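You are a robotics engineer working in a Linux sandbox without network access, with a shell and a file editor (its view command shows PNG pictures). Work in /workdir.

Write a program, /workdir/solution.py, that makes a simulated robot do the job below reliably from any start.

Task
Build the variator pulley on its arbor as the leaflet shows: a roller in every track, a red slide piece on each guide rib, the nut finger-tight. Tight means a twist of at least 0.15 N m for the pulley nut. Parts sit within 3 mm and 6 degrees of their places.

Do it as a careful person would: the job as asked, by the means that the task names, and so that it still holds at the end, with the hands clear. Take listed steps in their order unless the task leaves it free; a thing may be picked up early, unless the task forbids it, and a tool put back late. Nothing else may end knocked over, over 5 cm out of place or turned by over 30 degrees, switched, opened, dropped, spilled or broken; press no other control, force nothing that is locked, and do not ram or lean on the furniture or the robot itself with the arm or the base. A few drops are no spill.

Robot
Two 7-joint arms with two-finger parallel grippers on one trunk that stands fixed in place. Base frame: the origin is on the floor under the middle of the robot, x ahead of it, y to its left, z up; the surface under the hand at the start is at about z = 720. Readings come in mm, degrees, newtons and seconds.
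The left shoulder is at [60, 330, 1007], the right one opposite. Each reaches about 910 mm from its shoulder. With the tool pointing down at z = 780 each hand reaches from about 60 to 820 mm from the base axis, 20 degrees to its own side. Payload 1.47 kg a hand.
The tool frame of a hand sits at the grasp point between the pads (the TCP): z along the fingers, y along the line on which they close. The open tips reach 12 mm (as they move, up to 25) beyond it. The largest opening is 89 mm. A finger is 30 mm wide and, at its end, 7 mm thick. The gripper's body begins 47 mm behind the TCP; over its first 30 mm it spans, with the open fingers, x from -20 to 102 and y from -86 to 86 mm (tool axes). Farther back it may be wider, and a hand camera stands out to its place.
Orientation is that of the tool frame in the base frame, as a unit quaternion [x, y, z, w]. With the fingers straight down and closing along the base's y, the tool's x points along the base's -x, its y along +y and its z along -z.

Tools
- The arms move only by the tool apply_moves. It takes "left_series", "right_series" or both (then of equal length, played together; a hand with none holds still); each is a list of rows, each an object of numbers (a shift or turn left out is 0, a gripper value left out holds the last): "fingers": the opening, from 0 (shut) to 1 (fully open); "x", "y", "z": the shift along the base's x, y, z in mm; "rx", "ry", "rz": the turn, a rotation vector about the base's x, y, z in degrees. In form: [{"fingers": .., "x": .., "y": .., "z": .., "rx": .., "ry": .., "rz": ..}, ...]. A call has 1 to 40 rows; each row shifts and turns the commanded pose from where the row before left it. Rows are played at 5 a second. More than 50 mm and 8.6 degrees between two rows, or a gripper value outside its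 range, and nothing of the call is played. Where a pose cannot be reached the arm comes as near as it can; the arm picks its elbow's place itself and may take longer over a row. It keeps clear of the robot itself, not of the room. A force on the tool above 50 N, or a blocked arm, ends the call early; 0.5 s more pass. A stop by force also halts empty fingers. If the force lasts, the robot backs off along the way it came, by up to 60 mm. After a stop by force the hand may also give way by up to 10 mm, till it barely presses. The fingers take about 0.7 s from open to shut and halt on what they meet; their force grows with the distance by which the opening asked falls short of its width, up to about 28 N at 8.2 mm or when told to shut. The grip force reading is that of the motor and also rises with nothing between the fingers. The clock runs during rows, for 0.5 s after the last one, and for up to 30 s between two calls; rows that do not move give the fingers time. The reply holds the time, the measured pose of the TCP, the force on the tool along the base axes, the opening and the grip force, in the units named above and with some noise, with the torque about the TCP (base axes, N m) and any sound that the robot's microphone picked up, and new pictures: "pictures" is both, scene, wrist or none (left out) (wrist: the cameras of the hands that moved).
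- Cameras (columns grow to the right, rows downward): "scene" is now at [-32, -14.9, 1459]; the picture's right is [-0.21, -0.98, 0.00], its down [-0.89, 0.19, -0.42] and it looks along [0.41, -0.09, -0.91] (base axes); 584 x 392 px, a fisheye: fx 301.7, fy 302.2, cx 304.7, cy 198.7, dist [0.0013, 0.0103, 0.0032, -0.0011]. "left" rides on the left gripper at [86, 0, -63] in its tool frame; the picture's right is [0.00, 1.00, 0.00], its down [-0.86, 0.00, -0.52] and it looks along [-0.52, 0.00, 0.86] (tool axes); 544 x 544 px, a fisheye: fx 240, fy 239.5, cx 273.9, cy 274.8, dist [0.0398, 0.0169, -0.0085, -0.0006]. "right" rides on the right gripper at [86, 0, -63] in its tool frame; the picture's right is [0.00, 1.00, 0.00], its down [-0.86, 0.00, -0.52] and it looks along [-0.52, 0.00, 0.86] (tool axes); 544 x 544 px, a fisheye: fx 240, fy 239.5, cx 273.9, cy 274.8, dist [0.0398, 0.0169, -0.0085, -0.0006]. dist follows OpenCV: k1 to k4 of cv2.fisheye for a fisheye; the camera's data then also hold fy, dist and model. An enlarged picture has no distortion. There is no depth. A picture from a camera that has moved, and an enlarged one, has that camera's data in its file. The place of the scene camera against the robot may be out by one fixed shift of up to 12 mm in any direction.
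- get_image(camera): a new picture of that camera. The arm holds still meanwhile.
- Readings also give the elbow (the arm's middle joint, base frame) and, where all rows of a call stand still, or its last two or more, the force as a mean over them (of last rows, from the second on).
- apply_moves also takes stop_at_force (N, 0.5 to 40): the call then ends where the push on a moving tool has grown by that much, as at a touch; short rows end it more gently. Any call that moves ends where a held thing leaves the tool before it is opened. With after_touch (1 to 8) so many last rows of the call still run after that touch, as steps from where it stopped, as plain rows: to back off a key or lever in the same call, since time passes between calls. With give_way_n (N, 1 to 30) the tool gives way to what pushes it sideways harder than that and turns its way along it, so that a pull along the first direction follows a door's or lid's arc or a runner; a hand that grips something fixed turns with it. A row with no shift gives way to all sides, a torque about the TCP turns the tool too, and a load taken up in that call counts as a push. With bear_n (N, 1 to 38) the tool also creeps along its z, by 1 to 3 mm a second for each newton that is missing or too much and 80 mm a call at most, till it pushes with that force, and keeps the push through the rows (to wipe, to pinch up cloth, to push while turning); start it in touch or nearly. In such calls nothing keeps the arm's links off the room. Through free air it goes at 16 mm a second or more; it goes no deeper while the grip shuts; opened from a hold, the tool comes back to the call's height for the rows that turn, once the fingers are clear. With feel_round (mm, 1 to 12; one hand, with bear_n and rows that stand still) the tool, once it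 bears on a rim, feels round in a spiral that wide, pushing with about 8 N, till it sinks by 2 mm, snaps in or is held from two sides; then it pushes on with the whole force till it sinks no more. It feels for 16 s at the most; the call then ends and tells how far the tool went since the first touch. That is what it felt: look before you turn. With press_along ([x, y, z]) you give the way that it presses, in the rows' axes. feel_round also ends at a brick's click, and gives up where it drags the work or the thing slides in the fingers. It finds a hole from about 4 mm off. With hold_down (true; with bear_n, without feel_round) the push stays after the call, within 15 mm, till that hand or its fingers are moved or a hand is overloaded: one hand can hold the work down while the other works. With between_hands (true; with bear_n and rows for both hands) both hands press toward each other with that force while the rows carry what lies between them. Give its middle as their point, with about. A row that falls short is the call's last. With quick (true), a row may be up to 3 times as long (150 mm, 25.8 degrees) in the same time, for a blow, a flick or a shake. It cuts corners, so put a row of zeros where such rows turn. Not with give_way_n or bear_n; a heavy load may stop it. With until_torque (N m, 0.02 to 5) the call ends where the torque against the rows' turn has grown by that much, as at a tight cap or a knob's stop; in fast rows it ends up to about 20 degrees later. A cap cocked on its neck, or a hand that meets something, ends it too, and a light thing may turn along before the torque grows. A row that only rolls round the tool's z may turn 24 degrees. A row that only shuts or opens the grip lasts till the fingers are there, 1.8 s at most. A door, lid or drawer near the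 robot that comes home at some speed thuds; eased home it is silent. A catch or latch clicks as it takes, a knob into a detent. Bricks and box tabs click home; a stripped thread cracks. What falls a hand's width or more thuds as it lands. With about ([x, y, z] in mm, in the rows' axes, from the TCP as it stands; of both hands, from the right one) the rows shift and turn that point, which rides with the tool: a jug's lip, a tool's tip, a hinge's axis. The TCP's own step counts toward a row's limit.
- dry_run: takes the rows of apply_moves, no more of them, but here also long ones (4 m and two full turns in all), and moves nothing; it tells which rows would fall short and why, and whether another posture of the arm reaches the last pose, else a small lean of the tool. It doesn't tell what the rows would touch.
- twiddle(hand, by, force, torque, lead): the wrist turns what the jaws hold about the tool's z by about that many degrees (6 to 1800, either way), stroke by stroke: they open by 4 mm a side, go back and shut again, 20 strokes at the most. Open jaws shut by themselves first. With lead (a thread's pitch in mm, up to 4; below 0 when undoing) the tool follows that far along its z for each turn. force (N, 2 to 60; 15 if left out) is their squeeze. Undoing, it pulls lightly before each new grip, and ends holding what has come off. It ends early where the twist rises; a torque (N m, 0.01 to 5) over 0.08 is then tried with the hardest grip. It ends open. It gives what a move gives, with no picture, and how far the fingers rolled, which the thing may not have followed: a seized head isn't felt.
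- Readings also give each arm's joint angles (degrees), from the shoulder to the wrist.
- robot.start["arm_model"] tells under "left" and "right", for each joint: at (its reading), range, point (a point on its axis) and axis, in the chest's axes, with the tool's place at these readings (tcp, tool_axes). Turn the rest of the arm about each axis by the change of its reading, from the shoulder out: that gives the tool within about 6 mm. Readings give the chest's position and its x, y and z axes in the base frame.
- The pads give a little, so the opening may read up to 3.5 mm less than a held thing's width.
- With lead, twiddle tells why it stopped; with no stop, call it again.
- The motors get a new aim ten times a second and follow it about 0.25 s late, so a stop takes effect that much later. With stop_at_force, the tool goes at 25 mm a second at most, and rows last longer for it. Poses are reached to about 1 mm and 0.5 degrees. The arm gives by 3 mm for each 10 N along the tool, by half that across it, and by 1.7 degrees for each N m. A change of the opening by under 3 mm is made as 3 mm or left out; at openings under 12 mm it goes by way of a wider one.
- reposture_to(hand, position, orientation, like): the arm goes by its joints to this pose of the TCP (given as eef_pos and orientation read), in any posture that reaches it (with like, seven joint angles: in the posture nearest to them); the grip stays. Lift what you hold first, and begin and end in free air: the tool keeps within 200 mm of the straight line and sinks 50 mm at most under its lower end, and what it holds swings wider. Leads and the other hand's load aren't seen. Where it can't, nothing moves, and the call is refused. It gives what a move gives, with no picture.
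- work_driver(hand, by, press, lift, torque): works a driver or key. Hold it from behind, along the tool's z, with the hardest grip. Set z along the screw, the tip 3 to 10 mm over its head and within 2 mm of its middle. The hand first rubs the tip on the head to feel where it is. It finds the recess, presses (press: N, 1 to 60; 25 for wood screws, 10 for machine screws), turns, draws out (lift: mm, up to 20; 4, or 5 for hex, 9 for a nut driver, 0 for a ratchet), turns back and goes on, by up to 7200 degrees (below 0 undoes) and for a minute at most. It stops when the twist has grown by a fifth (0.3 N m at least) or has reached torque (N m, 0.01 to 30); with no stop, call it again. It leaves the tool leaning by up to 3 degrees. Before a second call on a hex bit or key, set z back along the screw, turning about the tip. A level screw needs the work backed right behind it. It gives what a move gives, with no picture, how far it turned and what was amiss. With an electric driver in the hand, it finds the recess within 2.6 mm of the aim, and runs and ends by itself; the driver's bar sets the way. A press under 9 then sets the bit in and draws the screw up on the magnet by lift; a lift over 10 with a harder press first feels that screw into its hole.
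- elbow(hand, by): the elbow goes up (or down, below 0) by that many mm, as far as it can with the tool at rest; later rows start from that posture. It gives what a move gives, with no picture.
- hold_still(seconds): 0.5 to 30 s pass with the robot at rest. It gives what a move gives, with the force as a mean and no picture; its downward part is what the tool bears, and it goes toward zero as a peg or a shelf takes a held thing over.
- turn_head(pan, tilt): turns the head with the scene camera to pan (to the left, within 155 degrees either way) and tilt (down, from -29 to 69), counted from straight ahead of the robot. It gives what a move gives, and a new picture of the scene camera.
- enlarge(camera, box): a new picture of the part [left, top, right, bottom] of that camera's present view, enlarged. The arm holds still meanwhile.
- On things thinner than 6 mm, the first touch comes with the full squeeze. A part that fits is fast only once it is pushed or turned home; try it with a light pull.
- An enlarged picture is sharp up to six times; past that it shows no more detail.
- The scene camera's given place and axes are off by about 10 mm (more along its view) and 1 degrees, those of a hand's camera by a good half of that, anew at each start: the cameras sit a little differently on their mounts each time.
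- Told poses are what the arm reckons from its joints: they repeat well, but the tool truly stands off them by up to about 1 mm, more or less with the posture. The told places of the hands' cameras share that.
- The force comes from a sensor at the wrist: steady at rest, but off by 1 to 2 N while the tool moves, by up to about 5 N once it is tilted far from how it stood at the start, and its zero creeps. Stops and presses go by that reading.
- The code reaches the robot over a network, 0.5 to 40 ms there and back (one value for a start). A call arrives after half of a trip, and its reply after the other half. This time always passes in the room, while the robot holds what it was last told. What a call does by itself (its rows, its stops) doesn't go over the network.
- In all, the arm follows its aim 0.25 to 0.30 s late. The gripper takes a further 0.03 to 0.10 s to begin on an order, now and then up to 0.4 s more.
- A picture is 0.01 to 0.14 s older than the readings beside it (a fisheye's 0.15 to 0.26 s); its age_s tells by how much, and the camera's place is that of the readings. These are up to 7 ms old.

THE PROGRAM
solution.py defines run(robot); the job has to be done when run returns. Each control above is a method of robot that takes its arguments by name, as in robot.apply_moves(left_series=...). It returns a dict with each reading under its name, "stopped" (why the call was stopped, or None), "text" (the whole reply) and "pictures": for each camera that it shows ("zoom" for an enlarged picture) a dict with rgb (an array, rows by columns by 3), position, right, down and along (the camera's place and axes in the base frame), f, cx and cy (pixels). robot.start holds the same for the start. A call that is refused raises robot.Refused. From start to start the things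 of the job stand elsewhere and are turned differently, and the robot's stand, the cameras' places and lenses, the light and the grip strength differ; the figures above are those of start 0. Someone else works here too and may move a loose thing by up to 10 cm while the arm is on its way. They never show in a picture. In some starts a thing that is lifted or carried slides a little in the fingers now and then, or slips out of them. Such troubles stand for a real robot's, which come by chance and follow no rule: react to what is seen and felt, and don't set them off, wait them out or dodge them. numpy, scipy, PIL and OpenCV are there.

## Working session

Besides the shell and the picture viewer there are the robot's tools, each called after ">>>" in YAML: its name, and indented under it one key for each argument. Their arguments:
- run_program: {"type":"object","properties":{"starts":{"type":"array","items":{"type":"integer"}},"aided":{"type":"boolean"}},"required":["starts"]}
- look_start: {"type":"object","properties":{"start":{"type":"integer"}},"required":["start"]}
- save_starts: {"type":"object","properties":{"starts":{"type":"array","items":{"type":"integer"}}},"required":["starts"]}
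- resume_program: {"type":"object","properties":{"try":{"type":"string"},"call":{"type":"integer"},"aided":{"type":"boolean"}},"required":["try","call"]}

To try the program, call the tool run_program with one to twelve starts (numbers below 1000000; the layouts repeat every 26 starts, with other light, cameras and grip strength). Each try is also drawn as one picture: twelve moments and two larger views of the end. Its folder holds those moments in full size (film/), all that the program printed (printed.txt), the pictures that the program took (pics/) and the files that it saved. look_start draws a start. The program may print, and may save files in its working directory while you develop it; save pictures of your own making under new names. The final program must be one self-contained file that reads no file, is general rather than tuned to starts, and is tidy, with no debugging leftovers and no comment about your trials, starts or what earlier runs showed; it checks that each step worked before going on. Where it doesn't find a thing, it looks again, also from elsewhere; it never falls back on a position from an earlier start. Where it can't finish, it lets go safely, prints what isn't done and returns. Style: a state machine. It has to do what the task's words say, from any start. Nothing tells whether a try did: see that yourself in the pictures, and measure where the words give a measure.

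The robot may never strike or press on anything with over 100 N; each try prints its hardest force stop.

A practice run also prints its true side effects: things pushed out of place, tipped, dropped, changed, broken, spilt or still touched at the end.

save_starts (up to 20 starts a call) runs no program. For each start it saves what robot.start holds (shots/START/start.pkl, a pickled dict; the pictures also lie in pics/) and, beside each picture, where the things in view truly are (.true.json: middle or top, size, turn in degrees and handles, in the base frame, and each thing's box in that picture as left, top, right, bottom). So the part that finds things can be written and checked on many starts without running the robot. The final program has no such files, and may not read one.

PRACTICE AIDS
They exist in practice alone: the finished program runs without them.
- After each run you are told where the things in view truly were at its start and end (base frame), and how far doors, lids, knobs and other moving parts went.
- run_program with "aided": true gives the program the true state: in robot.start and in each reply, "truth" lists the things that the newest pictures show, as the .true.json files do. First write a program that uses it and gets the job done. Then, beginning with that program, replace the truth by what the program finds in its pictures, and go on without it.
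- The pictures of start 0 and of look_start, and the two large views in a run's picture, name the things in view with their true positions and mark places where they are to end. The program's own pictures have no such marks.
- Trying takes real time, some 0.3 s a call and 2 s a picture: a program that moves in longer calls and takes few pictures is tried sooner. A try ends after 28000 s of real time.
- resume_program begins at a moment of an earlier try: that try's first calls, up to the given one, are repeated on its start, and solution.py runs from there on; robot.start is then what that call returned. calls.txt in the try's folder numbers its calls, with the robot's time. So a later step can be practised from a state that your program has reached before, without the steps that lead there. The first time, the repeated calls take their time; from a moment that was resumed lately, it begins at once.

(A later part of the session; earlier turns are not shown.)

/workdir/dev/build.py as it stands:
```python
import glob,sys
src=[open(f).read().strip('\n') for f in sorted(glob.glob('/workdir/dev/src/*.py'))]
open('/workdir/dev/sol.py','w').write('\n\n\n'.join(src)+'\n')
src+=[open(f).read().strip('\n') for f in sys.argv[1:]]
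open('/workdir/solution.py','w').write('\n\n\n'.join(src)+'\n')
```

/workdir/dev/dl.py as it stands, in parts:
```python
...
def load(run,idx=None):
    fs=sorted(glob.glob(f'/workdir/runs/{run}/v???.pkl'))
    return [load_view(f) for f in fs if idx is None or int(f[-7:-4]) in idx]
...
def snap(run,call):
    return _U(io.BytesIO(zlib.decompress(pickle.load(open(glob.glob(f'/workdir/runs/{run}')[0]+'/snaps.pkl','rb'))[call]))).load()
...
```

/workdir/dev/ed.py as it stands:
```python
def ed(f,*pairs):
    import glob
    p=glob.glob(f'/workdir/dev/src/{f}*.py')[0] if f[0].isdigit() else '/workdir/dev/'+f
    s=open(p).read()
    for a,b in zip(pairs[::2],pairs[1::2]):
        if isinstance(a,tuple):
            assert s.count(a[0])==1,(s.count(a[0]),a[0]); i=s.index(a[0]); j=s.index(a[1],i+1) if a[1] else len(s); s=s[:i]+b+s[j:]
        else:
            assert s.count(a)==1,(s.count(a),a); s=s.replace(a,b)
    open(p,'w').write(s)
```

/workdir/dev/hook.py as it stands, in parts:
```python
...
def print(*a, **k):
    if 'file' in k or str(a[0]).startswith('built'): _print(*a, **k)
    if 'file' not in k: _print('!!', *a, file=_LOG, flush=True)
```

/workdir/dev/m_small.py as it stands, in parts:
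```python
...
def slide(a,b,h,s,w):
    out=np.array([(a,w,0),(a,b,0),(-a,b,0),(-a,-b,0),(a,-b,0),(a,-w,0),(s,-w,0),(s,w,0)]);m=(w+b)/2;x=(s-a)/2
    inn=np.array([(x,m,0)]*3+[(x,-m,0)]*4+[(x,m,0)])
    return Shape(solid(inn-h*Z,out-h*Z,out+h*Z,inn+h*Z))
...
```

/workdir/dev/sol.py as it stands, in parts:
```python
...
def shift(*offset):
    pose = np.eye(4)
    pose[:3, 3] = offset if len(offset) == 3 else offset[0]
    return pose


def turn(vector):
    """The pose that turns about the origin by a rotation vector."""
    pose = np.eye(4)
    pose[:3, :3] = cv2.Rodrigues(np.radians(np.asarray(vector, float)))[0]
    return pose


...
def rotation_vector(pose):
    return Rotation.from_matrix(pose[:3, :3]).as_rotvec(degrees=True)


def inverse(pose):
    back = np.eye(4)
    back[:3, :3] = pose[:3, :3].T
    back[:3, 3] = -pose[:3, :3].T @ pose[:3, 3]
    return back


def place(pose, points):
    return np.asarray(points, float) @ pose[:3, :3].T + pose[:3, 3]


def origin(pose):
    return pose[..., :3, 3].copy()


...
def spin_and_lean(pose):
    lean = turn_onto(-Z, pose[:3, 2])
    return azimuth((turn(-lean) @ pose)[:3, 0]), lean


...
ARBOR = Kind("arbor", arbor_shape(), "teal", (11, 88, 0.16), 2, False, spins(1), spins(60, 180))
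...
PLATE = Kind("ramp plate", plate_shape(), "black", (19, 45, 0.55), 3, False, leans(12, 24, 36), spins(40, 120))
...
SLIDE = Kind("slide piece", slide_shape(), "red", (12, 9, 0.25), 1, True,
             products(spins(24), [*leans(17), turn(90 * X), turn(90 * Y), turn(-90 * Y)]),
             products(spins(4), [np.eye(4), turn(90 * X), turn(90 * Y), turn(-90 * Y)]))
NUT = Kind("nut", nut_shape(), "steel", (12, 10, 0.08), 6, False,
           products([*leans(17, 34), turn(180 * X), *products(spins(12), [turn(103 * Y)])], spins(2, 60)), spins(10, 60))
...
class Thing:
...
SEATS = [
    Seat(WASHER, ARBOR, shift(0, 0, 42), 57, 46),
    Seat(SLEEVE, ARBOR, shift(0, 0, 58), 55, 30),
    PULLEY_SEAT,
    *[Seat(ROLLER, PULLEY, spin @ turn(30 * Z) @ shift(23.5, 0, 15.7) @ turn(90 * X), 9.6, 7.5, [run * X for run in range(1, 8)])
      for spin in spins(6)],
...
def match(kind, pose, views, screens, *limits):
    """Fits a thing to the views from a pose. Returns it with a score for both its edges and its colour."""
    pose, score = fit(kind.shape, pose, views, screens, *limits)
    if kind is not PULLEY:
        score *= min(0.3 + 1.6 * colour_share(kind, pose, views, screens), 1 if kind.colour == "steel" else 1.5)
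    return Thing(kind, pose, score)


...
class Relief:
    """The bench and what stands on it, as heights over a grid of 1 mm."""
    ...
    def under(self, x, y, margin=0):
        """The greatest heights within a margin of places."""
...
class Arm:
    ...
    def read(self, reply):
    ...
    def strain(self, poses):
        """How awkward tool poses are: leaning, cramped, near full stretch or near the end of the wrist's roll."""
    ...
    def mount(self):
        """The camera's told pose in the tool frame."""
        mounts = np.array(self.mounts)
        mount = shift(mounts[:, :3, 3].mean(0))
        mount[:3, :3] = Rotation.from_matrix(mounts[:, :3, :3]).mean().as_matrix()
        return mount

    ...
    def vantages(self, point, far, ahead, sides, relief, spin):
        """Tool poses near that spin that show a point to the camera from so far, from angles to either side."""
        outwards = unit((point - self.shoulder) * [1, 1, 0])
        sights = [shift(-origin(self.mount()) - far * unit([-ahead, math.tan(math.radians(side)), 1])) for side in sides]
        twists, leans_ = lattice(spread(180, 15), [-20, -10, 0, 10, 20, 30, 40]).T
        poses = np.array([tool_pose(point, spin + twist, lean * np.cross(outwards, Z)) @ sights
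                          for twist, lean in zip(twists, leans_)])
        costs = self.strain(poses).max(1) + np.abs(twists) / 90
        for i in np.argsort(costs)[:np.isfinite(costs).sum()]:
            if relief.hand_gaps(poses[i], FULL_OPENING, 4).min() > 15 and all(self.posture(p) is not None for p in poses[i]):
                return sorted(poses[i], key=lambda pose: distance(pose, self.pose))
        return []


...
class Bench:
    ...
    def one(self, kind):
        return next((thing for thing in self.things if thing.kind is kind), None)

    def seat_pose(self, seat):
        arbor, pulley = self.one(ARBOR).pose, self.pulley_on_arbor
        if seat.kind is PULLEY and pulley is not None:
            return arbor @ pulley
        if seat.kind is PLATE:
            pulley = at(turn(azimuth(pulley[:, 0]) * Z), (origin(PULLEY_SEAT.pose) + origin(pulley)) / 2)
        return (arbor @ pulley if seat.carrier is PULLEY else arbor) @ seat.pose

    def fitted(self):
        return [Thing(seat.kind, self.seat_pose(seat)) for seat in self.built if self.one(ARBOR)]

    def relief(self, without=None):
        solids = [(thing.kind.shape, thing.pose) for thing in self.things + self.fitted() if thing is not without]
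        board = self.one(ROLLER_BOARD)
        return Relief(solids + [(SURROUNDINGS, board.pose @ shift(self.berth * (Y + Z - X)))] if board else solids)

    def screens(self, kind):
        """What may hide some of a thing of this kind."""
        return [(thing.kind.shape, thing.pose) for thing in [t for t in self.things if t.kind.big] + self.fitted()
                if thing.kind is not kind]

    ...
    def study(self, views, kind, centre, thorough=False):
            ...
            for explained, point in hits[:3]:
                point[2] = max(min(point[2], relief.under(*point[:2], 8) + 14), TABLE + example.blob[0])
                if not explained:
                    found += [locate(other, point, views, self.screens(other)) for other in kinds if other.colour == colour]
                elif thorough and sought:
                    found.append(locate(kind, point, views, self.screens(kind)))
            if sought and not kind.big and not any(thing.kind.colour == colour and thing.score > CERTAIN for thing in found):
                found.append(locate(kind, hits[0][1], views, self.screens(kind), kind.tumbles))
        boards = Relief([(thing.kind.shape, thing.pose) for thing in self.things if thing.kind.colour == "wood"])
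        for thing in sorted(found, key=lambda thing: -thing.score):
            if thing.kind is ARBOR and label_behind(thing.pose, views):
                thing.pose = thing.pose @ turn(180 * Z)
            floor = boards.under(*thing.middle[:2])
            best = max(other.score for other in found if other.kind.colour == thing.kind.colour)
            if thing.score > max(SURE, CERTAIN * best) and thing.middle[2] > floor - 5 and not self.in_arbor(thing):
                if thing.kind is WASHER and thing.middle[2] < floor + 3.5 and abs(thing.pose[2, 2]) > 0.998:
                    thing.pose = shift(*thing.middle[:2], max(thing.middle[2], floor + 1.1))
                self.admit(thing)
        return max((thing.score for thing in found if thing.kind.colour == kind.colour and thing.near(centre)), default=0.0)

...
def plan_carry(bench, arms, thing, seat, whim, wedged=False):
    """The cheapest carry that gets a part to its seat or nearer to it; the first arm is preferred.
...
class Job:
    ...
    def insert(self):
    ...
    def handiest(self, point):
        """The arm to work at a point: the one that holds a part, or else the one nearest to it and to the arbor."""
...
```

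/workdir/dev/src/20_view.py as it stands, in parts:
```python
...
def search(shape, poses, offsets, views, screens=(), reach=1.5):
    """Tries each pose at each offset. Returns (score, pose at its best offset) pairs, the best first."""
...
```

View /tmp/m.png

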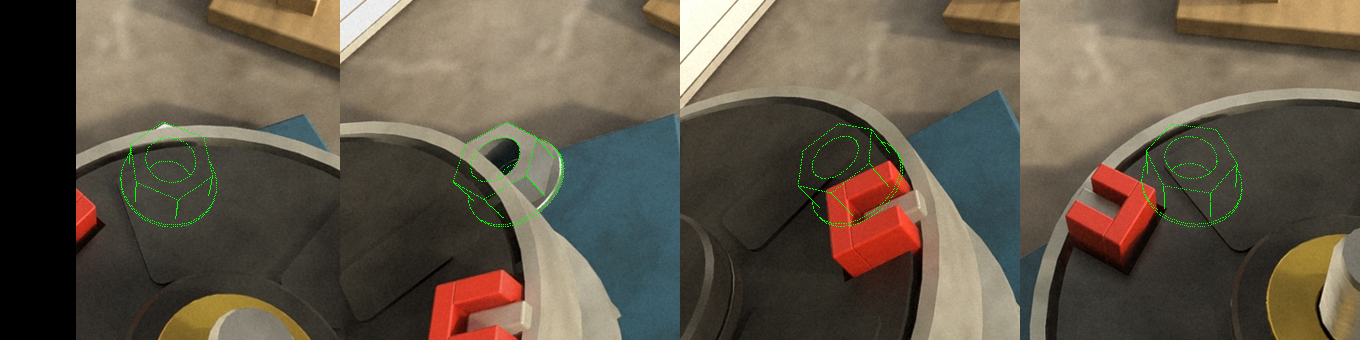

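```bash
cd /workdir; for r in 219 214; do n=$(grep -n "FUMBLE" runs/036_start$r/log.txt | tail -1 | cut -d: -f1); tail -n +$n runs/036_start$r/log.txt | grep -vE "leads|track sliding|locate (nut|steel|roller|slide)" | awk '/view/{v=v" v"$2; next} {print v, $0; v=""}' | cut -c1-150 | head -32; echo; done; cat dev/src/40_plan.py
```

```text
 !! FUMBLE [ 1. -1. -0.]
 !! aim: the fingers stand 0.0 mm apart instead of 26
 == RECOVER washer 13 call 734 clock 1246.2 real 2205
    truth [796   2 731] t124 [635 166 762] t0
 v151 == CHOOSE washer 13 call 738 clock 1254.5 real 2212
 == PLAN washer 13 call 738 clock 1254.5 real 2212
 v152 v153    track arbor [634.7 165.3 719.3] tilt 0.1 yaw 67.9 d[-0.10 0.21 -0.18] r[-0.0 -0.0 0.1] score 0.63
    locate washer [636. 164. 732.] [629.2 161.7 719.0] tilt 0.0 yaw 0.0 score 0.00 t 0.2
    locate washer [636. 164. 732.] [629.2 161.7 719.0] tilt 0.0 yaw 0.0 score 0.00 t 0.2
 v154 v155    track arbor [634.9 165.7 719.3] tilt 0.1 yaw 67.9 d[0.45 -0.11 -0.05] r[-0.1 -0.0 -0.1] score 0.61
    locate washer [635. 165. 790.] [635.9 166.7 800.1] tilt 24.8 yaw -6.7 score 0.03 t 0.2
    locate washer [635. 165. 790.] [639.9 169.2 792.9] tilt 23.5 yaw -3.1 score 0.29 t 0.5
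 v156 v157    track arbor [634.8 165.6 719.1] tilt 0.2 yaw 67.8 d[-0.12 0.14 -0.22] r[-0.1 -0.1 -0.0] score 0.58
    locate washer [635. 165. 790.] [636.6 164.9 800.0] tilt 26.9 yaw 1.5 score 0.03 t 0.5
    locate washer [635. 165. 790.] [639.0 169.6 792.9] tilt 21.4 yaw -3.4 score 0.31 t 1.1
    plan None t 2.0
    plan None t 3.1
 == NUDGE washer 13 call 756 clock 1278.6 real 2256
    truth [796   2 731] t124 [635 166 762] t0
 v158 v159    track arbor [634.4 165.2 719.6] tilt 0.0 yaw 67.8 d[-0.50 0.17 0.48] r[-0.0 0.0 -0.1] score 0.54
    locate washer [639. 170. 793.] [642.0 167.4 786.3] tilt 28.7 yaw 2.1 score 0.22 t 0.2
    locate washer [639. 170. 793.] [646.4 171.5 782.6] tilt 67.5 yaw -24.3 score 0.09 t 0.5
 v160 v161    track arbor [634.6 165.3 719.4] tilt 0.1 yaw 67.7 d[0.15 -0.14 -0.17] r[-0.1 0.0 -0.0] score 0.49
    locate washer [639. 170. 793.] [636.9 169.6 795.0] tilt 10.5 yaw -2.6 score 0.26 t 0.6
    locate washer [639. 170. 793.] [639.7 167.9 793.2] tilt 17.5 yaw 0.6 score 0.36 t 1.2
 !! nudge: there is no way to get at the washer
 == RECOVER washer 13 call 768 clock 1304.1 real 2292
    truth [796   2 731] t124 [635 166 762] t0
 == CHOOSE washer 13 call 769 clock 1311.7 real 2297
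 == PLAN washer 13 call 769 clock 1311.7 real 2297
 v162 v163    track arbor [634.4 165.8 719.4] tilt 0.1 yaw 68.0 d[0.35 0.36 0.05] r[-0.1 -0.1 0.2] score 0.57
    locate washer [640. 168. 793.] [638.9 170.6 791.8] tilt 28.5 yaw -5.5 score 0.28 t 0.3

 !! FUMBLE [ 1. -3.  0.]
 !! aim: the fingers stand 0.0 mm apart instead of 26
 == RECOVER washer 13 call 1245 clock 2013.3 real 2810
    truth [866 -64 721] t180 [668 -40 762] t0
 v294 == CHOOSE washer 13 call 1249 clock 2018.7 real 2815
 == PLAN washer 13 call 1249 clock 2018.7 real 2815
 v295 v296    track arbor [668.0 -39.6 720.4] tilt 0.1 yaw -15.8 d[0.18 -0.58 0.30] r[-0.1 -0.0 -0.0] score 0.57
    locate washer [668. -40. 732.] [659.9 -47.0 722.5] tilt 0.0 yaw 0.0 score 0.00 t 0.1
    locate washer [668. -40. 732.] [659.9 -47.0 722.5] tilt 0.0 yaw 0.0 score 0.00 t 0.2
 v297 v298    locate washer [327. 279. 732.] [333.2 274.0 736.8] tilt 33.6 yaw -4.7 score 0.02 t 0.4
    locate washer [327. 279. 732.] [321.5 286.0 739.6] tilt 70.3 yaw -8.6 score 0.01 t 1.0
 v299 v300    locate washer [383. 639. 732.] [372.8 643.8 742.0] tilt 33.6 yaw -10.0 score 0.01 t 0.4
    locate washer [383. 639. 732.] [392.2 640.3 725.3] tilt 67.9 yaw 5.4 score 0.04 t 1.0
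 v301 v302    locate washer [368. 594. 732.] [364.8 597.5 742.9] tilt 35.8 yaw -0.9 score 0.04 t 0.4
    locate washer [368. 594. 732.] [373.5 602.3 717.8] tilt 70.9 yaw 4.8 score 0.04 t 1.0
 v303 v304    locate washer [446. 735. 732.] [440.9 730.3 726.9] tilt 5.1 yaw -3.6 score 0.01 t 0.4
    locate washer [446. 735. 732.] [447.2 727.3 719.7] tilt 66.7 yaw 20.8 score 0.02 t 1.0
 v305 v306    locate washer [381. 673. 732.] [385.5 668.9 736.8] tilt 15.3 yaw -0.7 score 0.01 t 0.4
    locate washer [381. 673. 732.] [380.4 670.3 747.6] tilt 63.9 yaw -7.7 score 0.02 t 0.9
 v307 v308    locate washer [400. 609. 732.] [397.2 610.3 739.8] tilt 32.4 yaw 0.1 score 0.03 t 0.4
    locate washer [400. 609. 732.] [400.8 616.5 741.4] tilt 47.1 yaw -8.2 score 0.03 t 1.0
 v309 v310    locate washer [341. 753. 732.] [342.0 744.7 746.9] tilt 38.5 yaw -1.4 score 0.02 t 0.4
    locate washer [341. 753. 732.] [342.5 750.0 744.3] tilt 89.9 yaw -32.4 score 0.03 t 1.0
 v311 v312    locate washer [310. 751. 732.] [306.6 757.4 728.4] tilt 36.2 yaw -3.4 score 0.07 t 0.4
    locate washer [310. 751. 732.] [316.2 748.3 744.3] tilt 86.0 yaw 65.7 score 0.07 t 1.0
 v313 v314    locate washer [295. 583. 732.] [296.5 581.5 726.1] tilt 37.9 yaw -1.6 score 0.03 t 0.4
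    locate washer [295. 583. 732.] [300.3 589.8 741.6] tilt 85.9 yaw -41.5 score 0.04 t 0.9
 v315 v316    locate washer [277. 744. 732.] [276.3 749.6 739.1] tilt 2.5 yaw -0.7 score 0.00 t 0.4
    locate washer [277. 744. 732.] [283.5 753.5 741.5] tilt 92.7 yaw 51.3 score 0.01 t 1.0
 v317 v318    track arbor [667.7 -39.7 720.2] tilt 0.0 yaw -15.7 d[-0.23 -0.10 -0.21] r[0.0 0.0 0.1] score 0.58
    locate washer [668. -39. 790.] [665.9 -41.7 797.9] tilt 37.8 yaw -1.7 score 0.04 t 0.3
    locate washer [668. -39. 790.] [674.5 -44.6 789.0] tilt 47.8 yaw 15.0 score 0.18 t 0.5

# ---------------------------------------------------------------- grips

@dataclass(eq=False)
class Grips:
    """Ways to hold a part across one width: tool poses in the part's frame, and how weak each is.

    Grips that are not final only serve to set the part down in a better way. In grazing ones the
    fingers bear on what the part lies on. slack is how much wider they are on their way in.
    """

    width: float
    poses: np.ndarray
    costs: np.ndarray
    final: bool = True
    grazing: bool = False
    slack: float = 5.0

    @property
    def opening(self):
        return self.width + self.slack


def pinches(width, patch, pitches, frames=spins(1), rolls=(0,), floor=-np.inf, final=True):
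    """Grips along the frames' y on a patch of (x, z) points, with the pads' corners above the floor."""
    patch, poses, costs = np.insert(np.array(patch, float), 1, 0, axis=1), [], []
    for pitch, roll, side, bite in itertools.product(pitches, rolls, spread(10.5, 3.5), (3, 4.3, 5.5, 7.5, 10, 15)):
        tool = turn(roll * X) @ turn(pitch * Y) @ turn(180 * X)
        x, _, z = place(inverse(tool), patch).T
        middle, tip = x[z < z.min() + bite].mean() + side, z.min() + bite
        depth = np.minimum(tip - z, PAD_HALF - np.abs(x - middle)).max()
        lowest = place(tool, [(middle - PAD_HALF, 0, tip), (middle + PAD_HALF, 0, tip)])[:, 2].min()
        if depth > min(2.5, 0.7 * np.ptp(patch[:, 2])) and lowest > floor and tip < z.max() + 6:
            poses += [frame @ tool @ shift(middle, 0, tip - tip_depth(width)) for frame in frames]
            costs += [16 / depth + abs(roll) / 6 + abs(side) / 14] * len(frames)
    return Grips(width, np.array(poses), np.array(costs), final)


def stripe(z0, z1, half_width=0.0):
    return lattice(spread(half_width, max(half_width / 2, 1)), np.linspace(z0, z1, 15))


def on_corner(point, spin, pitch, opening):
    """A tool pose, pitched in the plane of the pads, that has the pads' lower corners to both sides of a point."""
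    return tool_pose(point, spin) @ turn(pitch * Y) @ shift(math.copysign(PAD_HALF, pitch), 0, -tip_depth(opening))


RIM_PINCHES = np.array([on_corner((-np.sign(pitch), 0, -0.4), 0, pitch, 26) for pitch in (-35, -24, -13, 13, 24, 35)])
GRIPS = {
    WASHER: [pinches(26, stripe(-1, 1), spread(18, 6), rolls=spread(14, 7)), Grips(26, RIM_PINCHES, np.full(6, 8.0), grazing=True),
             pinches(26, stripe(-1, 1), spread(90, 15), final=False)],
    SLEEVE: [pinches(20, stripe(-14, 14), spread(60, 7.5)),
             pinches(30, ring(9, 0, 24)[:, :2], [0], [turn(90 * X)], final=False)],
    PULLEY: [pinches(31.15, stripe(18, 24, 6), spread(8, 4), spins(2), floor=18),
             pinches(31.15, stripe(18, 24, 6), spread(50, 10), spins(2), floor=18, final=False)],
    PLATE: [pinches(36, stripe(3, 10.2), spread(28, 7), spins(8, 120), floor=2.6),
            pinches(36, stripe(3, 10.2), spread(60, 10), spins(8, 120), floor=2.6, final=False)],
    ROLLER: [pinches(13, ring(7.4, 0, 24)[:, :2], [0], [turn(90 * X)]),
             pinches(16, stripe(-6, 6), spread(90, 10), final=False)],
    SLIDE: [pinches(13, stripe(-8, 8, 5), spread(21, 7), spins(2)),
            pinches(13, stripe(-8, 8, 5), spread(90, 10), spins(2), final=False),
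            pinches(11, stripe(-8, 8, 6), spread(90, 10), spins(4)[1::2], final=False),
            pinches(15.7, stripe(-6, 6, 5), spread(90, 10), products(spins(4), [turn(90 * X)]), final=False)],
    NUT: [pinches(19.1, stripe(4, 12, 4), spread(60, 10), floor=1),
          pinches(25.2, stripe(0, 1.3), spread(180, 10), spins(4, 60), final=False)],
}
TURNING_GRIPS = Grips(19.1, tool_pose((0, 0, 4.5 + tip_depth(19.1)), 0)[None], np.zeros(1))
SHAFT_GRIPS = pinches(11.8, stripe(55, 79), spread(40, 10))
TOPPLE, EASY_REACH = 17.0, 672.0
CHANCE = np.random.default_rng(0)


def chance_grips(thing, relief, arms):
    """Grips for a wedged part, drawn by chance: narrow, as deep as there is room, and on whatever friction would hold."""
    count, slack, shape = 60000, 3.0, thing.kind.shape
    poses = turned(np.tile(tool_pose(thing.middle, 0), (count, 1, 1)), CHANCE.uniform(0, 360, (count, 1)) * Z, thing.middle)
    poses = turned(poses, CHANCE.uniform(-50, 50, (count, 3)) * (X + Y), thing.middle)
    poses = poses[np.isfinite([arm.strain(poses) for arm in arms]).any(0)]
    across = poses[:, :3, 1] @ (place(thing.pose, shape.corners) - thing.middle).T
    widths = (np.ptp(across, axis=1) * CHANCE.uniform(0.85, 1.05, len(poses)) / 1.5).round() * 1.5
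    offsets = CHANCE.uniform([-20, -1, -28], [20, 1, -18], (len(poses), 3)) + np.outer(across.min(1) + across.max(1), Y / 2)
    poses[:, :3, 3] += (poses[:, :3, :3] @ offsets[..., None])[..., 0]
    skin = place(thing.pose, np.r_[shape.corners, shape.strewn(1500)])
    for width in np.unique(widths):
        some = poses[widths == width]
        some[:, 2, 3] += np.maximum(0.6 - relief.hand_gaps(some, width + slack, least=-15), 0)
        bites = np.array([bite_of(place(inverse(pose), skin), width) for pose in some])
        if bites.any():
            yield Grips(width, inverse(thing.kind.alike(thing.pose)[0]) @ some[bites > 0], 16 / bites[bites > 0], False, slack=slack)


def bite_of(skin, width):
    """By how much the pads could be smaller all round and still hold a part, given as points in the tool frame."""
    depths, best = np.minimum(PAD_HALF - np.abs(skin[:, 0]), tip_depth(width) - skin[:, 2]), 0
    if (np.abs(skin[depths > -0.5, 1]) < width / 2 + 0.7).all():
        for bite in (0, 0.7, 1.4, 2.1, 2.8):
            between = skin[depths > bite]
            left, right = (between[side * between[:, 1] > width / 2 - 1][:, ::2] for side in (-1, 1))
            if not (np.linalg.norm(left[:, None] - right, axis=-1) < 0.25 * width).any():
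                break
            if np.ptp(skin[depths > 0, 1]) - np.ptp(between[:, 1]) < 0.7:
                best = bite
    return best


def backed(pose, way):
    """The tool pose so far up the steepest line in the plane of the pads."""
    return shift(way * unit(Z - pose[2, 1] * pose[:3, 1])) @ pose


def eased(poses, middles):
    """The tool poses, those that lean far turned a little more upright about the middle of the held part."""
    pitch = np.degrees(np.arctan2(poses[..., 2, 0], -poses[..., 2, 2]))
    far = np.abs(pitch) > 25
    poses = turned(poses, poses[..., :3, 1] * (-TOPPLE * np.sign(pitch) * far)[..., None], middles)
    poses[..., 2, 3] += 1.5 * far
    return poses


class Choices:
    """The tool poses for each grip at each pose of a part, and what each costs either arm.

    Where the hand has no room, the part may be held higher by as much as it may fall. On the bench
    it may be set down on its edge, since it rights itself.
    """

    def __init__(self, arms, relief, grips, part_poses, fall=0.0, on_edge=False):
        self.relief, self.grips = relief, grips
        self.poses = np.asarray(part_poses)[None] @ grips.poses[:, None]
        if on_edge:
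            self.poses = eased(self.poses, origin(part_poses))
        strains = [arm.strain(self.poses) for arm in arms]
        usable = np.isfinite(strains).any(0)
        lack = np.full(usable.shape, np.inf)
        lack[usable] = np.maximum(1.2 - relief.hand_gaps(self.poses[usable], grips.opening, least=-fall), 0)
        usable, self.lifts = lack <= fall + 1, np.minimum(lack, fall)
        self.poses[..., 2, 3] += self.lifts
        room = np.where(usable, 3 * (lack - self.lifts) + 0.3 * self.lifts, np.inf)
        for margin in (4, 2):
            usable[usable] = relief.hand_gaps(self.poses[usable], grips.opening, margin, least=0) < 0
            room[usable] += 0.8
        self.costs = {arm: strain + room for arm, strain in zip(arms, strains)}

    def vet(self, arm, grip):
        """The cheapest tool pose for a grip if the arm truly gets there; if not, all like it are struck out."""
        pose = self.poses[grip, self.costs[arm][grip].argmin()]
        way_in = [backed(pose, way) for way in (6, 12, 18, 24, 40)] + [arm.over(pose, back) for back in (0, 35)]
        if self.relief.hand_gaps(way_in, self.grips.opening).min() > 0 and arm.hover(pose) is not None:
            return pose
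        self.costs[arm][np.abs(self.poses[..., :3, :3] - pose[:3, :3]).max((-1, -2)) < 0.06] = np.inf
        return None

    def best(self, arm):
        """The best tool pose, the nearer to the present one the better; None if there is none."""
        self.costs[arm] += self.grips.costs[:, None] + 1.5 * np.linalg.norm(self.poses[..., :3, 0] - arm.pose[:3, 0], axis=-1)
        while np.isfinite(self.costs[arm].min()):
            pose = self.vet(arm, self.costs[arm].min(1).argmin())
            if pose is not None:
                return pose
        return None


@dataclass(eq=False)
class Carry:
    """How a part is taken and where it is put: to its seat, or else down on the bench."""

    arm: Arm
    thing: Thing
    grips: Grips
    pick: np.ndarray
    put: np.ndarray
    to_seat: bool
    in_hand: np.ndarray = None


def plan_carry(bench, arms, thing, seat, whim, wedged=False):
    """The cheapest carry that gets a part to its seat or nearer to it; the first arm is preferred.

    whim adds chance to the costs, so that what has failed is not tried in just the same way again.
    """
    relief, options, detour = bench.relief(without=thing), [], 2
    targets = list(bench.targets(thing, seat, relief))
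    for grips in chance_grips(thing, relief, arms) if wedged else GRIPS[thing.kind]:
        picks = Choices(arms, relief, grips, thing.kind.alike(thing.pose)[:1 if wedged else None])
        for (to_seat, poses, fall), detours in list(zip(targets, (0, 1, 4)))[not grips.final:]:
            puts = Choices(arms, relief, grips, poses, fall, detours == 1 and not thing.kind.big)
            if to_seat:
                detour = 4 + min(12, *[(grips.costs + 1.5 * costs.min(1)).min() for costs in puts.costs.values()])
            options += [(arm, picks, puts, to_seat, rank + detour * detours + whim * CHANCE.random(len(grips.costs)))
                        for rank, arm in enumerate(arms)]
    for _ in range(150 if options else 0):
        totals = [picks.grips.costs + picks.costs[arm].min(1) + 1.5 * puts.costs[arm].min(1) + extra
                  for arm, picks, puts, _, extra in options]
        best = np.argmin([total.min() for total in totals])
        if np.isinf(totals[best].min()):
            break
        (arm, picks, puts, to_seat, _), grip = options[best], totals[best].argmin()
        pick, put = picks.vet(arm, grip), puts.vet(arm, grip)
        if pick is not None and put is not None:
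            return Carry(arm, thing, picks.grips, pick, put, to_seat)
    return None if wedged else plan_carry(bench, arms, thing, seat, whim, wedged=True)


def pushes(bench, thing, skin, relief, whim):
    """Ways to shift a part, the most promising first: the points at which to touch it, and the push.

    A roller that is cocked in its track tips in when pressed on the low edge of its upper face.
    Anything else is slid to where it has more room, but not round the arbor, as the pulley would only spin.
    """
    outwards = unit((thing.middle - bench.one(ARBOR).middle) * (X + Y)) * bench.on_assembly(thing.middle)
    around_arbor, axis = np.cross(Z, outwards), thing.pose[:3, 2] * np.sign(thing.pose[2, 2])
    if thing.kind is ROLLER and axis[2] > 0.3 and abs(axis @ around_arbor) > 0.3 and whim % 3 < 2:
        yield thing.middle + 6.5 * axis + np.outer(np.arange(2, 6.1), unit(axis[2] * axis - Z)), -2.5 * Z
    halo = thing.middle + np.concatenate([ring(thing.kind.shape.radius + gap, -3) for gap in (0, 3, 6, 9)])
    ways = ring(1, 0, 36)[:, None] * np.arange(4, 22, 2)[:, None]
    climbs = np.maximum.accumulate(relief.depths(skin + ways[:, :, None]).mean(-1), 1)
    costs = np.minimum(relief.depths(halo + ways[:, :, None]), 12).mean(-1) + 20 * climbs + 0.03 * apart(ways, 0)
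    costs += np.abs(ways @ around_arbor) + 0.1 * ways @ outwards + 0.1 * whim * CHANCE.random(costs.shape)
    flank = skin[(skin[:, 2] > thing.middle[2] - 1) & (skin[:, 2] < skin[:, 2].max() - 0.5)]
    for i in np.argsort(costs.min(1))[:18]:
        way = ways[i, costs[i].argmin()]
        yield sorted(flank, key=lambda point: unit((point - thing.middle) * (X + Y)) @ way)[:len(flank) // 12], way


def plan_nudge(bench, arm, thing, whim):
    """A push by the corner of a finger: the first and last tool pose, and the opening."""
    relief, skin = bench.relief(without=thing), place(thing.pose, thing.kind.shape.strewn(600))

    def touches(pose):
        x, y, z = place(inverse(pose), skin).T
        outside, behind = np.abs(y) - opening / 2, tip_depth(opening) - z
        return ((np.abs(x) < PAD_HALF) & (outside > 0) & (outside < np.clip(behind + 4, 7.2, 14.2)) & (behind > 0)).any()

    for (points, way), opening in itertools.product(pushes(bench, thing, skin, relief, whim), (0, 40)):
        points = CHANCE.choice(points, 2000)
        draws = CHANCE.uniform([0, -50, -5.5], [360, 50, 5.5], points.shape)
        poses = np.array([on_corner(point, spin, pitch, opening) @ shift(0, side + math.copysign(opening / 2, side), 0)
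                          for point, (spin, pitch, side) in zip(points, draws)])
        costs = arm.strain(poses) + points[:, 2]
        costs[relief.hand_gaps(shift(way) @ poses, opening, least=0) < 0.7] = np.inf
        for pose in poses[np.argsort(costs)[:np.isfinite(costs).sum()]]:
            path = np.linspace(shift(-6 * unit(way)) @ pose, shift(way) @ pose, 8)
            if not any(map(touches, (shift(-unit(way)) @ pose, backed(path[0], 4), backed(path[0], 8)))):
                if relief.hand_gaps(path, opening, least=0).min() > 0.7 and arm.hover(path[0]) is not None:
                    return path[0], shift(2 * unit(way)) @ path[-1], opening
    raise Trouble(f"there is no way to get at the {thing.kind.name}")


def plan_draw(bench, arm):
    """The shift that brings the arbor within easy reach: short, and with its base clear of the boards."""
    arbor = bench.one(ARBOR)
    relief = Relief([(thing.kind.shape, thing.pose) for thing in bench.things if thing is not arbor])
    ways = lattice(spread(200, 5), spread(200, 5), [0])
    ways = ways[np.abs(apart(arbor.middle + ways, arm.shoulder) - EASY_REACH + 3) < 4]
    poses = np.array([shift(share * way) @ arbor.pose for way in ways for share in (0.35, 0.7, 1.05)])
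    brushes = sum(relief.gaps(poses, shell(-65, 65, -70, 70, 3, 3, 5), margin) < 0 for margin in (0, 4, 10))
    return ways[np.argmin(apart(ways, 0) + 12 * brushes.reshape(-1, 3).sum(1))]
```

```bash
cd /workdir; cat > dev/t_slide.py <<'E'
import os,re
pat=os.environ.get('RUNS','03[56]')
for run in sorted(glob.glob(f'/workdir/runs/{pat}_start*')):
    name=os.path.basename(run); L=open(run+'/log.txt').read().split('== ')
    out=[]; sl=[]
    for i,b in enumerate(L):
        m=re.match(r'CHECK (.*) (\d+) call (\d+)',b)
        if not m: continue
        s=int(m[2])
        if s in (9,10,11):
            r=re.findall(r'sight slide.*r\[(.*?)\]',b)
            if r: sl.append(r[-1].split()[-1])
        if s<11 or i+1>=len(L): continue
        idx=[int(x) for x in re.findall(r'view (\d+) call',b)]
        j=snap(name,int(re.search(r'call (\d+)',L[i+1])[1])); vs=load(name,idx)
        o=[]
        for seat in SEATS[9:12]:
            e=j.bench.seat_pose(seat); t=match(SLIDE,e,vs,j.bench.screens(SLIDE))
            r=rotation_vector(inverse(e)@t.pose); o.append('%+.0f/%.0f'%(r[2],np.hypot(*r[:2])))
        out.append(f'{s}:'+' '.join(o))
    print(name[4:],'|',' '.join(sl),'|',' | '.join(out),flush=True)
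E
time dev/py < dev/t_slide.py
```

```text
start200 | 1.5 -1.2 0.4 | 11:+1/1 +1/1 +0/0 | 12:-1/2 -1/1 -1/1 | 13:+2/3 +0/3 -0/2 | 14:+0/1 -0/3 -0/1
start201 | -1.4 1.3 -0.5 | 11:-1/0 -1/1 -0/0 | 12:-1/1 +0/7 -0/1 | 13:-1/1 -0/3 -1/1 | 14:+0/1 +0/5 +0/2
start202 | -0.8 -0.2 0.8 | 11:-0/1 +0/1 +1/1 | 12:-0/7 -1/3 +0/2 | 13:+0/5 -0/1 +0/8 | 14:-1/2 -1/8 -0/2
start203 | -1.6 -0.2 0.4 | 11:-2/1 -0/0 +0/1 | 12:-1/3 +1/3 +2/11 | 13:-2/1 +0/1 +1/2 | 14:-2/1 +1/1 +2/2
start204 | -0.4 0.8 -0.4 | 11:-1/1 +2/1 -0/1 | 12:-0/4 -1/7 +1/7 | 13:-1/2 +1/2 +0/3 | 14:-0/4 +0/2 +0/2
start205 | 0.5 -0.1 -0.1 | 11:+2/2 +1/1 -0/1 | 12:+2/5 +3/3 +3/2 | 13:-1/6 -0/1 +0/4 | 14:-0/4 +0/1 +1/3
start206 | 0.1 0.3 0.8 | 11:-0/1 +0/1 +1/1 | 12:+3/9 +1/2 +2/5 | 13:-1/1 -1/0 +0/3 | 14:+6/11 -5/8 -1/21
start207 | 0.2 -1.0 0.7 | 11:+1/1 -1/0 +1/1 | 12:-0/2 -1/1 +1/2 | 13:+1/5 -1/1 +0/4 | 14:-1/3 -1/1 +0/2
start208 | -0.0 -0.1 0.7 | 11:-1/1 +1/2 +1/0 | 12:+0/1 -0/2 +0/2 | 13:+0/2 +1/1 -1/3 | 14:+0/1 -0/2 -0/2
start209 | 2.5 1.4 0.5 | 11:+3/1 +1/1 +1/1 | 12:+2/1 +1/2 -0/3 | 13:+1/2 +1/3 +1/1 | 14:+2/2 +1/6 +1/1
start210 | 1.2 1.8 0.5 | 11:+1/1 +2/2 +0/1 | 12:+0/3 +1/3 +0/3 | 13:+1/1 +1/1 -1/9 | 14:-0/1 +1/2 +1/2
start211 | 0.1 0.4 0.4 | 11:+0/1 -0/1 +0/1 | 12:-1/2 +1/5 -1/3 | 13:+1/2 +0/7 -0/2 | 14:+2/1 +0/1 +0/1
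start212 |  | 
start213 | 1.6 -0.6 0.7 | 11:+2/1 -1/1 +1/0 | 12:+1/4 -0/6 +1/1 | 13:+3/2 +0/6 +0/1 | 14:+4/2 -1/5 +0/1
start214 | 0.1 -1.2 1.0 | 11:+0/1 -1/1 +1/0 | 12:+1/2 +0/0 +1/1
start215 | 0.4 -0.7 -0.9 | 11:-0/0 -1/0 -1/0 | 12:+1/4 -0/1 -0/1 | 13:+1/6 -0/1 -1/2 | 14:-0/0 -1/1 -2/2
start216 | -0.5 -0.6 -1.8 -0.1 | 11:-1/2 -1/2 -0/1 | 12:-1/0 -2/4 +1/1 | 13:+2/8 +4/26 +6/2
start217 | -0.9 0.1 -1.0 | 11:+1/1 -1/0 -1/1 | 12:-2/3 -1/1 -1/2 | 13:+1/1 -0/2 -1/2 | 14:+0/2 -0/1 -1/2
start218 | -0.3 -0.9 -0.2 | 11:+1/2 -1/1 -0/1 | 12:+0/1 -0/2 -0/1 | 13:-2/5 -0/1 -0/6 | 14:-1/2 +0/1 -0/5
start219 | -0.8 0.2 -0.6 | 11:-0/1 +0/1 -1/1 | 12:+1/10 -1/1 +1/2
start220 | 1.0 0.5 -1.2 | 11:+0/0 +1/4 -1/1 | 12:+0/5 +1/8 -1/4 | 13:+1/5 +0/4 +0/1 | 14:+0/6 +1/1 -0/2
start221 | -1.0 0.5 -0.4 | 11:-2/1 -0/1 -0/1 | 12:+0/2 +2/1 +1/3 | 13:-0/2 +0/2 -0/2 | 14:-0/1 +0/2 -0/0
start222 | 1.1 -0.6 -2.0 | 11:+1/0 -1/3 -2/0 | 12:+1/9 +0/7 -1/3 | 13:+1/4 -1/5 -0/4 | 14:-0/2 -2/7 -1/3
start223 | 0.5 0.2 1.0 | 11:-0/1 +1/1 +1/1 | 12:+0/3 -1/7 +1/1 | 13:+0/4 -0/1 -1/2 | 14:+0/4 -1/3 +7/1
real	0m13.860s
user	0m25.646s
sys	0m0.193s
```

```bash
cd /workdir/dev; python3 - <<'E'
from ed import ed
ed('30','''        costs = self.strain(poses).max(1) + np.abs(twists) / 90
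''','''        rays = point + np.multiply.outer(np.linspace(0.19, 0.45, 14), origin(poses @ self.mount()) - point)
        costs = self.strain(poses).max(1) + np.abs(twists) / 90 + 2 * relief.depths(rays).any(0).sum(1)
''','that show a point to the camera from so far, from angles to either side.','that give the camera a free sight of a point from so far, from angles to either side.')
ed('35','''        boards = Relief([(thing.kind.shape, thing.pose) for thing in self.things if thing.kind.colour == "wood"])
''','''        floors = [thing for thing in self.things if thing.kind.colour == "wood"] + [t for t in self.fitted() if t.kind is PLATE]
        floors = Relief([(thing.kind.shape, thing.pose) for thing in floors])
''','floor = boards.under(','floor = floors.under(')
E
cd /workdir; python3 dev/build.py
cat > dev/t_vant.py <<'E'
import os,re
# how often the line-of-sight cost changes the chosen vantage in normal runs
class Flat:
    def __init__(s,r): s.r=r
    def depths(s,p): return np.zeros(p.shape[:-1])
    def hand_gaps(s,*a,**k): return s.r.hand_gaps(*a,**k)
n=0
for run in sorted(glob.glob('/workdir/runs/035_start*')):
    name=os.path.basename(run); sn=pickle.load(open(run+'/snaps.pkl','rb'))
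    for call in sn:
        j=snap(name,call)
        if j.state.name not in('PLAN','CHECK','AIM') or not j.bench.one(ARBOR): continue
        rel=j.bench.relief(); arm=j.arm; spin=spin_and_lean(arm.pose)[0]
        if j.state.name=='CHECK': a=(place(j.bench.one(ARBOR).pose,(0,0,65)),215,0.36,(-20,20))
        elif j.state.name=='AIM':
            if not j.carry.thing.kind.big: continue
            a=(j.bench.one(ARBOR).middle,230,-0.05,(0,)); spin=spin_and_lean(j.carry.put)[0]
        else:
            t=j.bench.one(j.seat.kind)
            if not t: continue
            arm=j.handiest(t.middle); a=(t.middle,200+1.1*t.kind.shape.radius,0.36,(-20,20))
        p=arm.vantages(*a,rel,spin); q=arm.vantages(*a,Flat(rel),spin); n+=1
        if len(p)!=len(q) or not np.allclose(p,q): print(name,call,j.state.name,j.seat.kind.name,[ts(x) for x in p],'was',[ts(x) for x in q])
print(n)
j=snap('036_start216',min(c for c in pickle.load(open('/workdir/runs/036_start216/snaps.pkl','rb')) if c>1000))
rel=j.bench.relief()
for P in ([740,107,739.],[713,92,744.]):
    P=np.array(P); arm=j.handiest(P)
    print([(ts(x),origin(x@arm.mount()).round()) for x in arm.vantages(P,214,.36,(-20,20),rel,0)])
t=Thing(NUT,shift(739.6,106.8,732.4)@turn(7.6*Z)); j.bench.things.insert(0,t)
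print(cs(plan_carry(j.bench,j.arms,t,j.seat,0)))
E
time dev/py < dev/t_vant.py
```

```text
035_start200 178 AIM sliding pulley ['[536.5 -25.7 921.3] spin 16 lean 10@-30'] was ['[560.7 -39.7 935.6] spin 16 lean 0@-74']
035_start200 551 AIM ramp plate ['[538.2 29.9 917.1] spin -18 lean 10@-30'] was ['[562.0 16.1 936.2] spin -18 lean 0@-108']
035_start201 132 AIM sliding pulley ['[517.0 99.9 920.8] spin 22 lean 10@-20'] was ['[543.2 90.6 936.1] spin 22 lean 0@-68']
035_start201 485 AIM ramp plate ['[594.4 233.5 925.5] spin -83 lean 10@-19'] was ['[621.1 224.0 935.7] spin -83 lean 0@-173']
035_start202 149 AIM sliding pulley ['[546.7 5.1 922.3] spin 22 lean 10@-27'] was ['[571.8 -7.4 936.1] spin 22 lean 0@-68']
035_start202 494 AIM ramp plate ['[644.1 -56.2 942.8] spin 95 lean 10@-27'] was ['[599.6 -46.5 936.6] spin 50 lean 0@-40']
035_start203 121 AIM sliding pulley ['[640.2 31.2 932.1] spin 65 lean 10@-19'] was ['[646.0 35.6 936.4] spin 50 lean 0@-40']
035_start203 563 AIM ramp plate ['[628.0 41.4 931.4] spin 65 lean 10@-18'] was ['[655.4 32.4 936.1] spin 65 lean 0@-25']
035_start204 136 AIM sliding pulley ['[535.6 123.8 918.4] spin 11 lean 10@-18'] was ['[561.9 115.1 935.8] spin 11 lean 0@-79']
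035_start204 496 AIM ramp plate ['[543.8 99.9 921.5] spin 26 lean 10@-18'] was ['[570.4 91.2 936.2] spin 26 lean 0@-64']
035_start205 229 AIM sliding pulley ['[657.7 279.8 932.9] spin -103 lean 10@-14'] was ['[685.8 272.7 935.8] spin -103 lean 0@167']
035_start205 579 AIM ramp plate ['[648.7 88.4 939.7] spin 98 lean 10@-14'] was ['[677.4 81.2 935.9] spin 98 lean 0@8']
035_start206 243 AIM sliding pulley ['[660.3 280.3 943.6] spin -139 lean 10@-12'] was ['[703.6 252.8 936.0] spin -154 lean 0@116']
035_start206 266 AIM sliding pulley ['[501.2 173.0 920.2] spin 26 lean 10@-12'] was ['[528.4 167.1 936.0] spin 26 lean 0@-64']
035_start206 694 AIM ramp plate ['[494.4 241.2 916.7] spin -15 lean 10@-12'] was ['[521.3 235.4 936.1] spin -15 lean 0@-105']
035_start207 133 AIM sliding pulley ['[559.0 22.7 930.9] spin 60 lean 10@-22'] was ['[585.7 11.9 935.7] spin 60 lean 0@-30']
035_start207 491 AIM ramp plate ['[582.6 12.6 934.7] spin 76 lean 10@-22'] was ['[609.6 1.5 934.9] spin 76 lean 0@-14']
035_start208 171 AIM sliding pulley ['[609.9 -29.0 928.5] spin -56 lean 10@20'] was ['[636.7 -19.3 935.2] spin -56 lean 0@-146']
035_start208 610 AIM ramp plate ['[615.8 -3.6 917.8] spin -57 lean 10@-34'] was ['[619.3 -35.7 935.9] spin -42 lean 0@-132']
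035_start209 127 AIM sliding pulley ['[541.5 187.1 915.7] spin -26 lean 10@-18'] was ['[567.6 178.6 935.0] spin -26 lean 0@-116']
035_start209 624 AIM ramp plate ['[634.8 47.7 939.2] spin 95 lean 10@-18'] was ['[662.9 38.5 935.2] spin 95 lean 0@5']
035_start210 137 AIM sliding pulley ['[624.2 -240.0 923.8] spin 76 lean 10@18'] was ['[651.0 -231.5 935.3] spin 76 lean 0@-14']
035_start210 489 AIM ramp plate ['[643.6 -242.8 927.1] spin 88 lean 10@18'] was ['[670.6 -234.3 935.5] spin 88 lean 0@-2']
035_start211 134 AIM sliding pulley ['[546.7 96.3 918.7] spin 8 lean 10@-21'] was ['[572.6 86.5 936.0] spin 8 lean 0@-82']
035_start211 567 AIM ramp plate ['[551.6 78.1 920.3] spin 19 lean 10@-21'] was ['[577.6 68.3 935.8] spin 19 lean 0@-71']
272
[('[702.0 183.0 858.1] spin 0 lean 10@-18', array([777., 187., 934.])), ('[701.4 44.6 865.6] spin 0 lean 10@-18', array([776.,  48., 942.]))]
[('[675.3 168.7 862.8] spin 0 lean 10@-20', array([750., 173., 939.])), ('[674.6 30.3 871.0] spin 0 lean 10@-20', array([749.,  34., 947.]))]
left nut w 22.5 STAGE pick [736.3 88.2 763.2] spin -88 lean 13@52 put [412.6 5.3 750.9] spin -96 lean 13@44 in tool [-13.09   0.7   33.67] -> [418.3 23.3 720.2] tilt 0.0 yaw -0.0
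real	0m23.911s
user	0m24.839s
sys	0m0.667s
```

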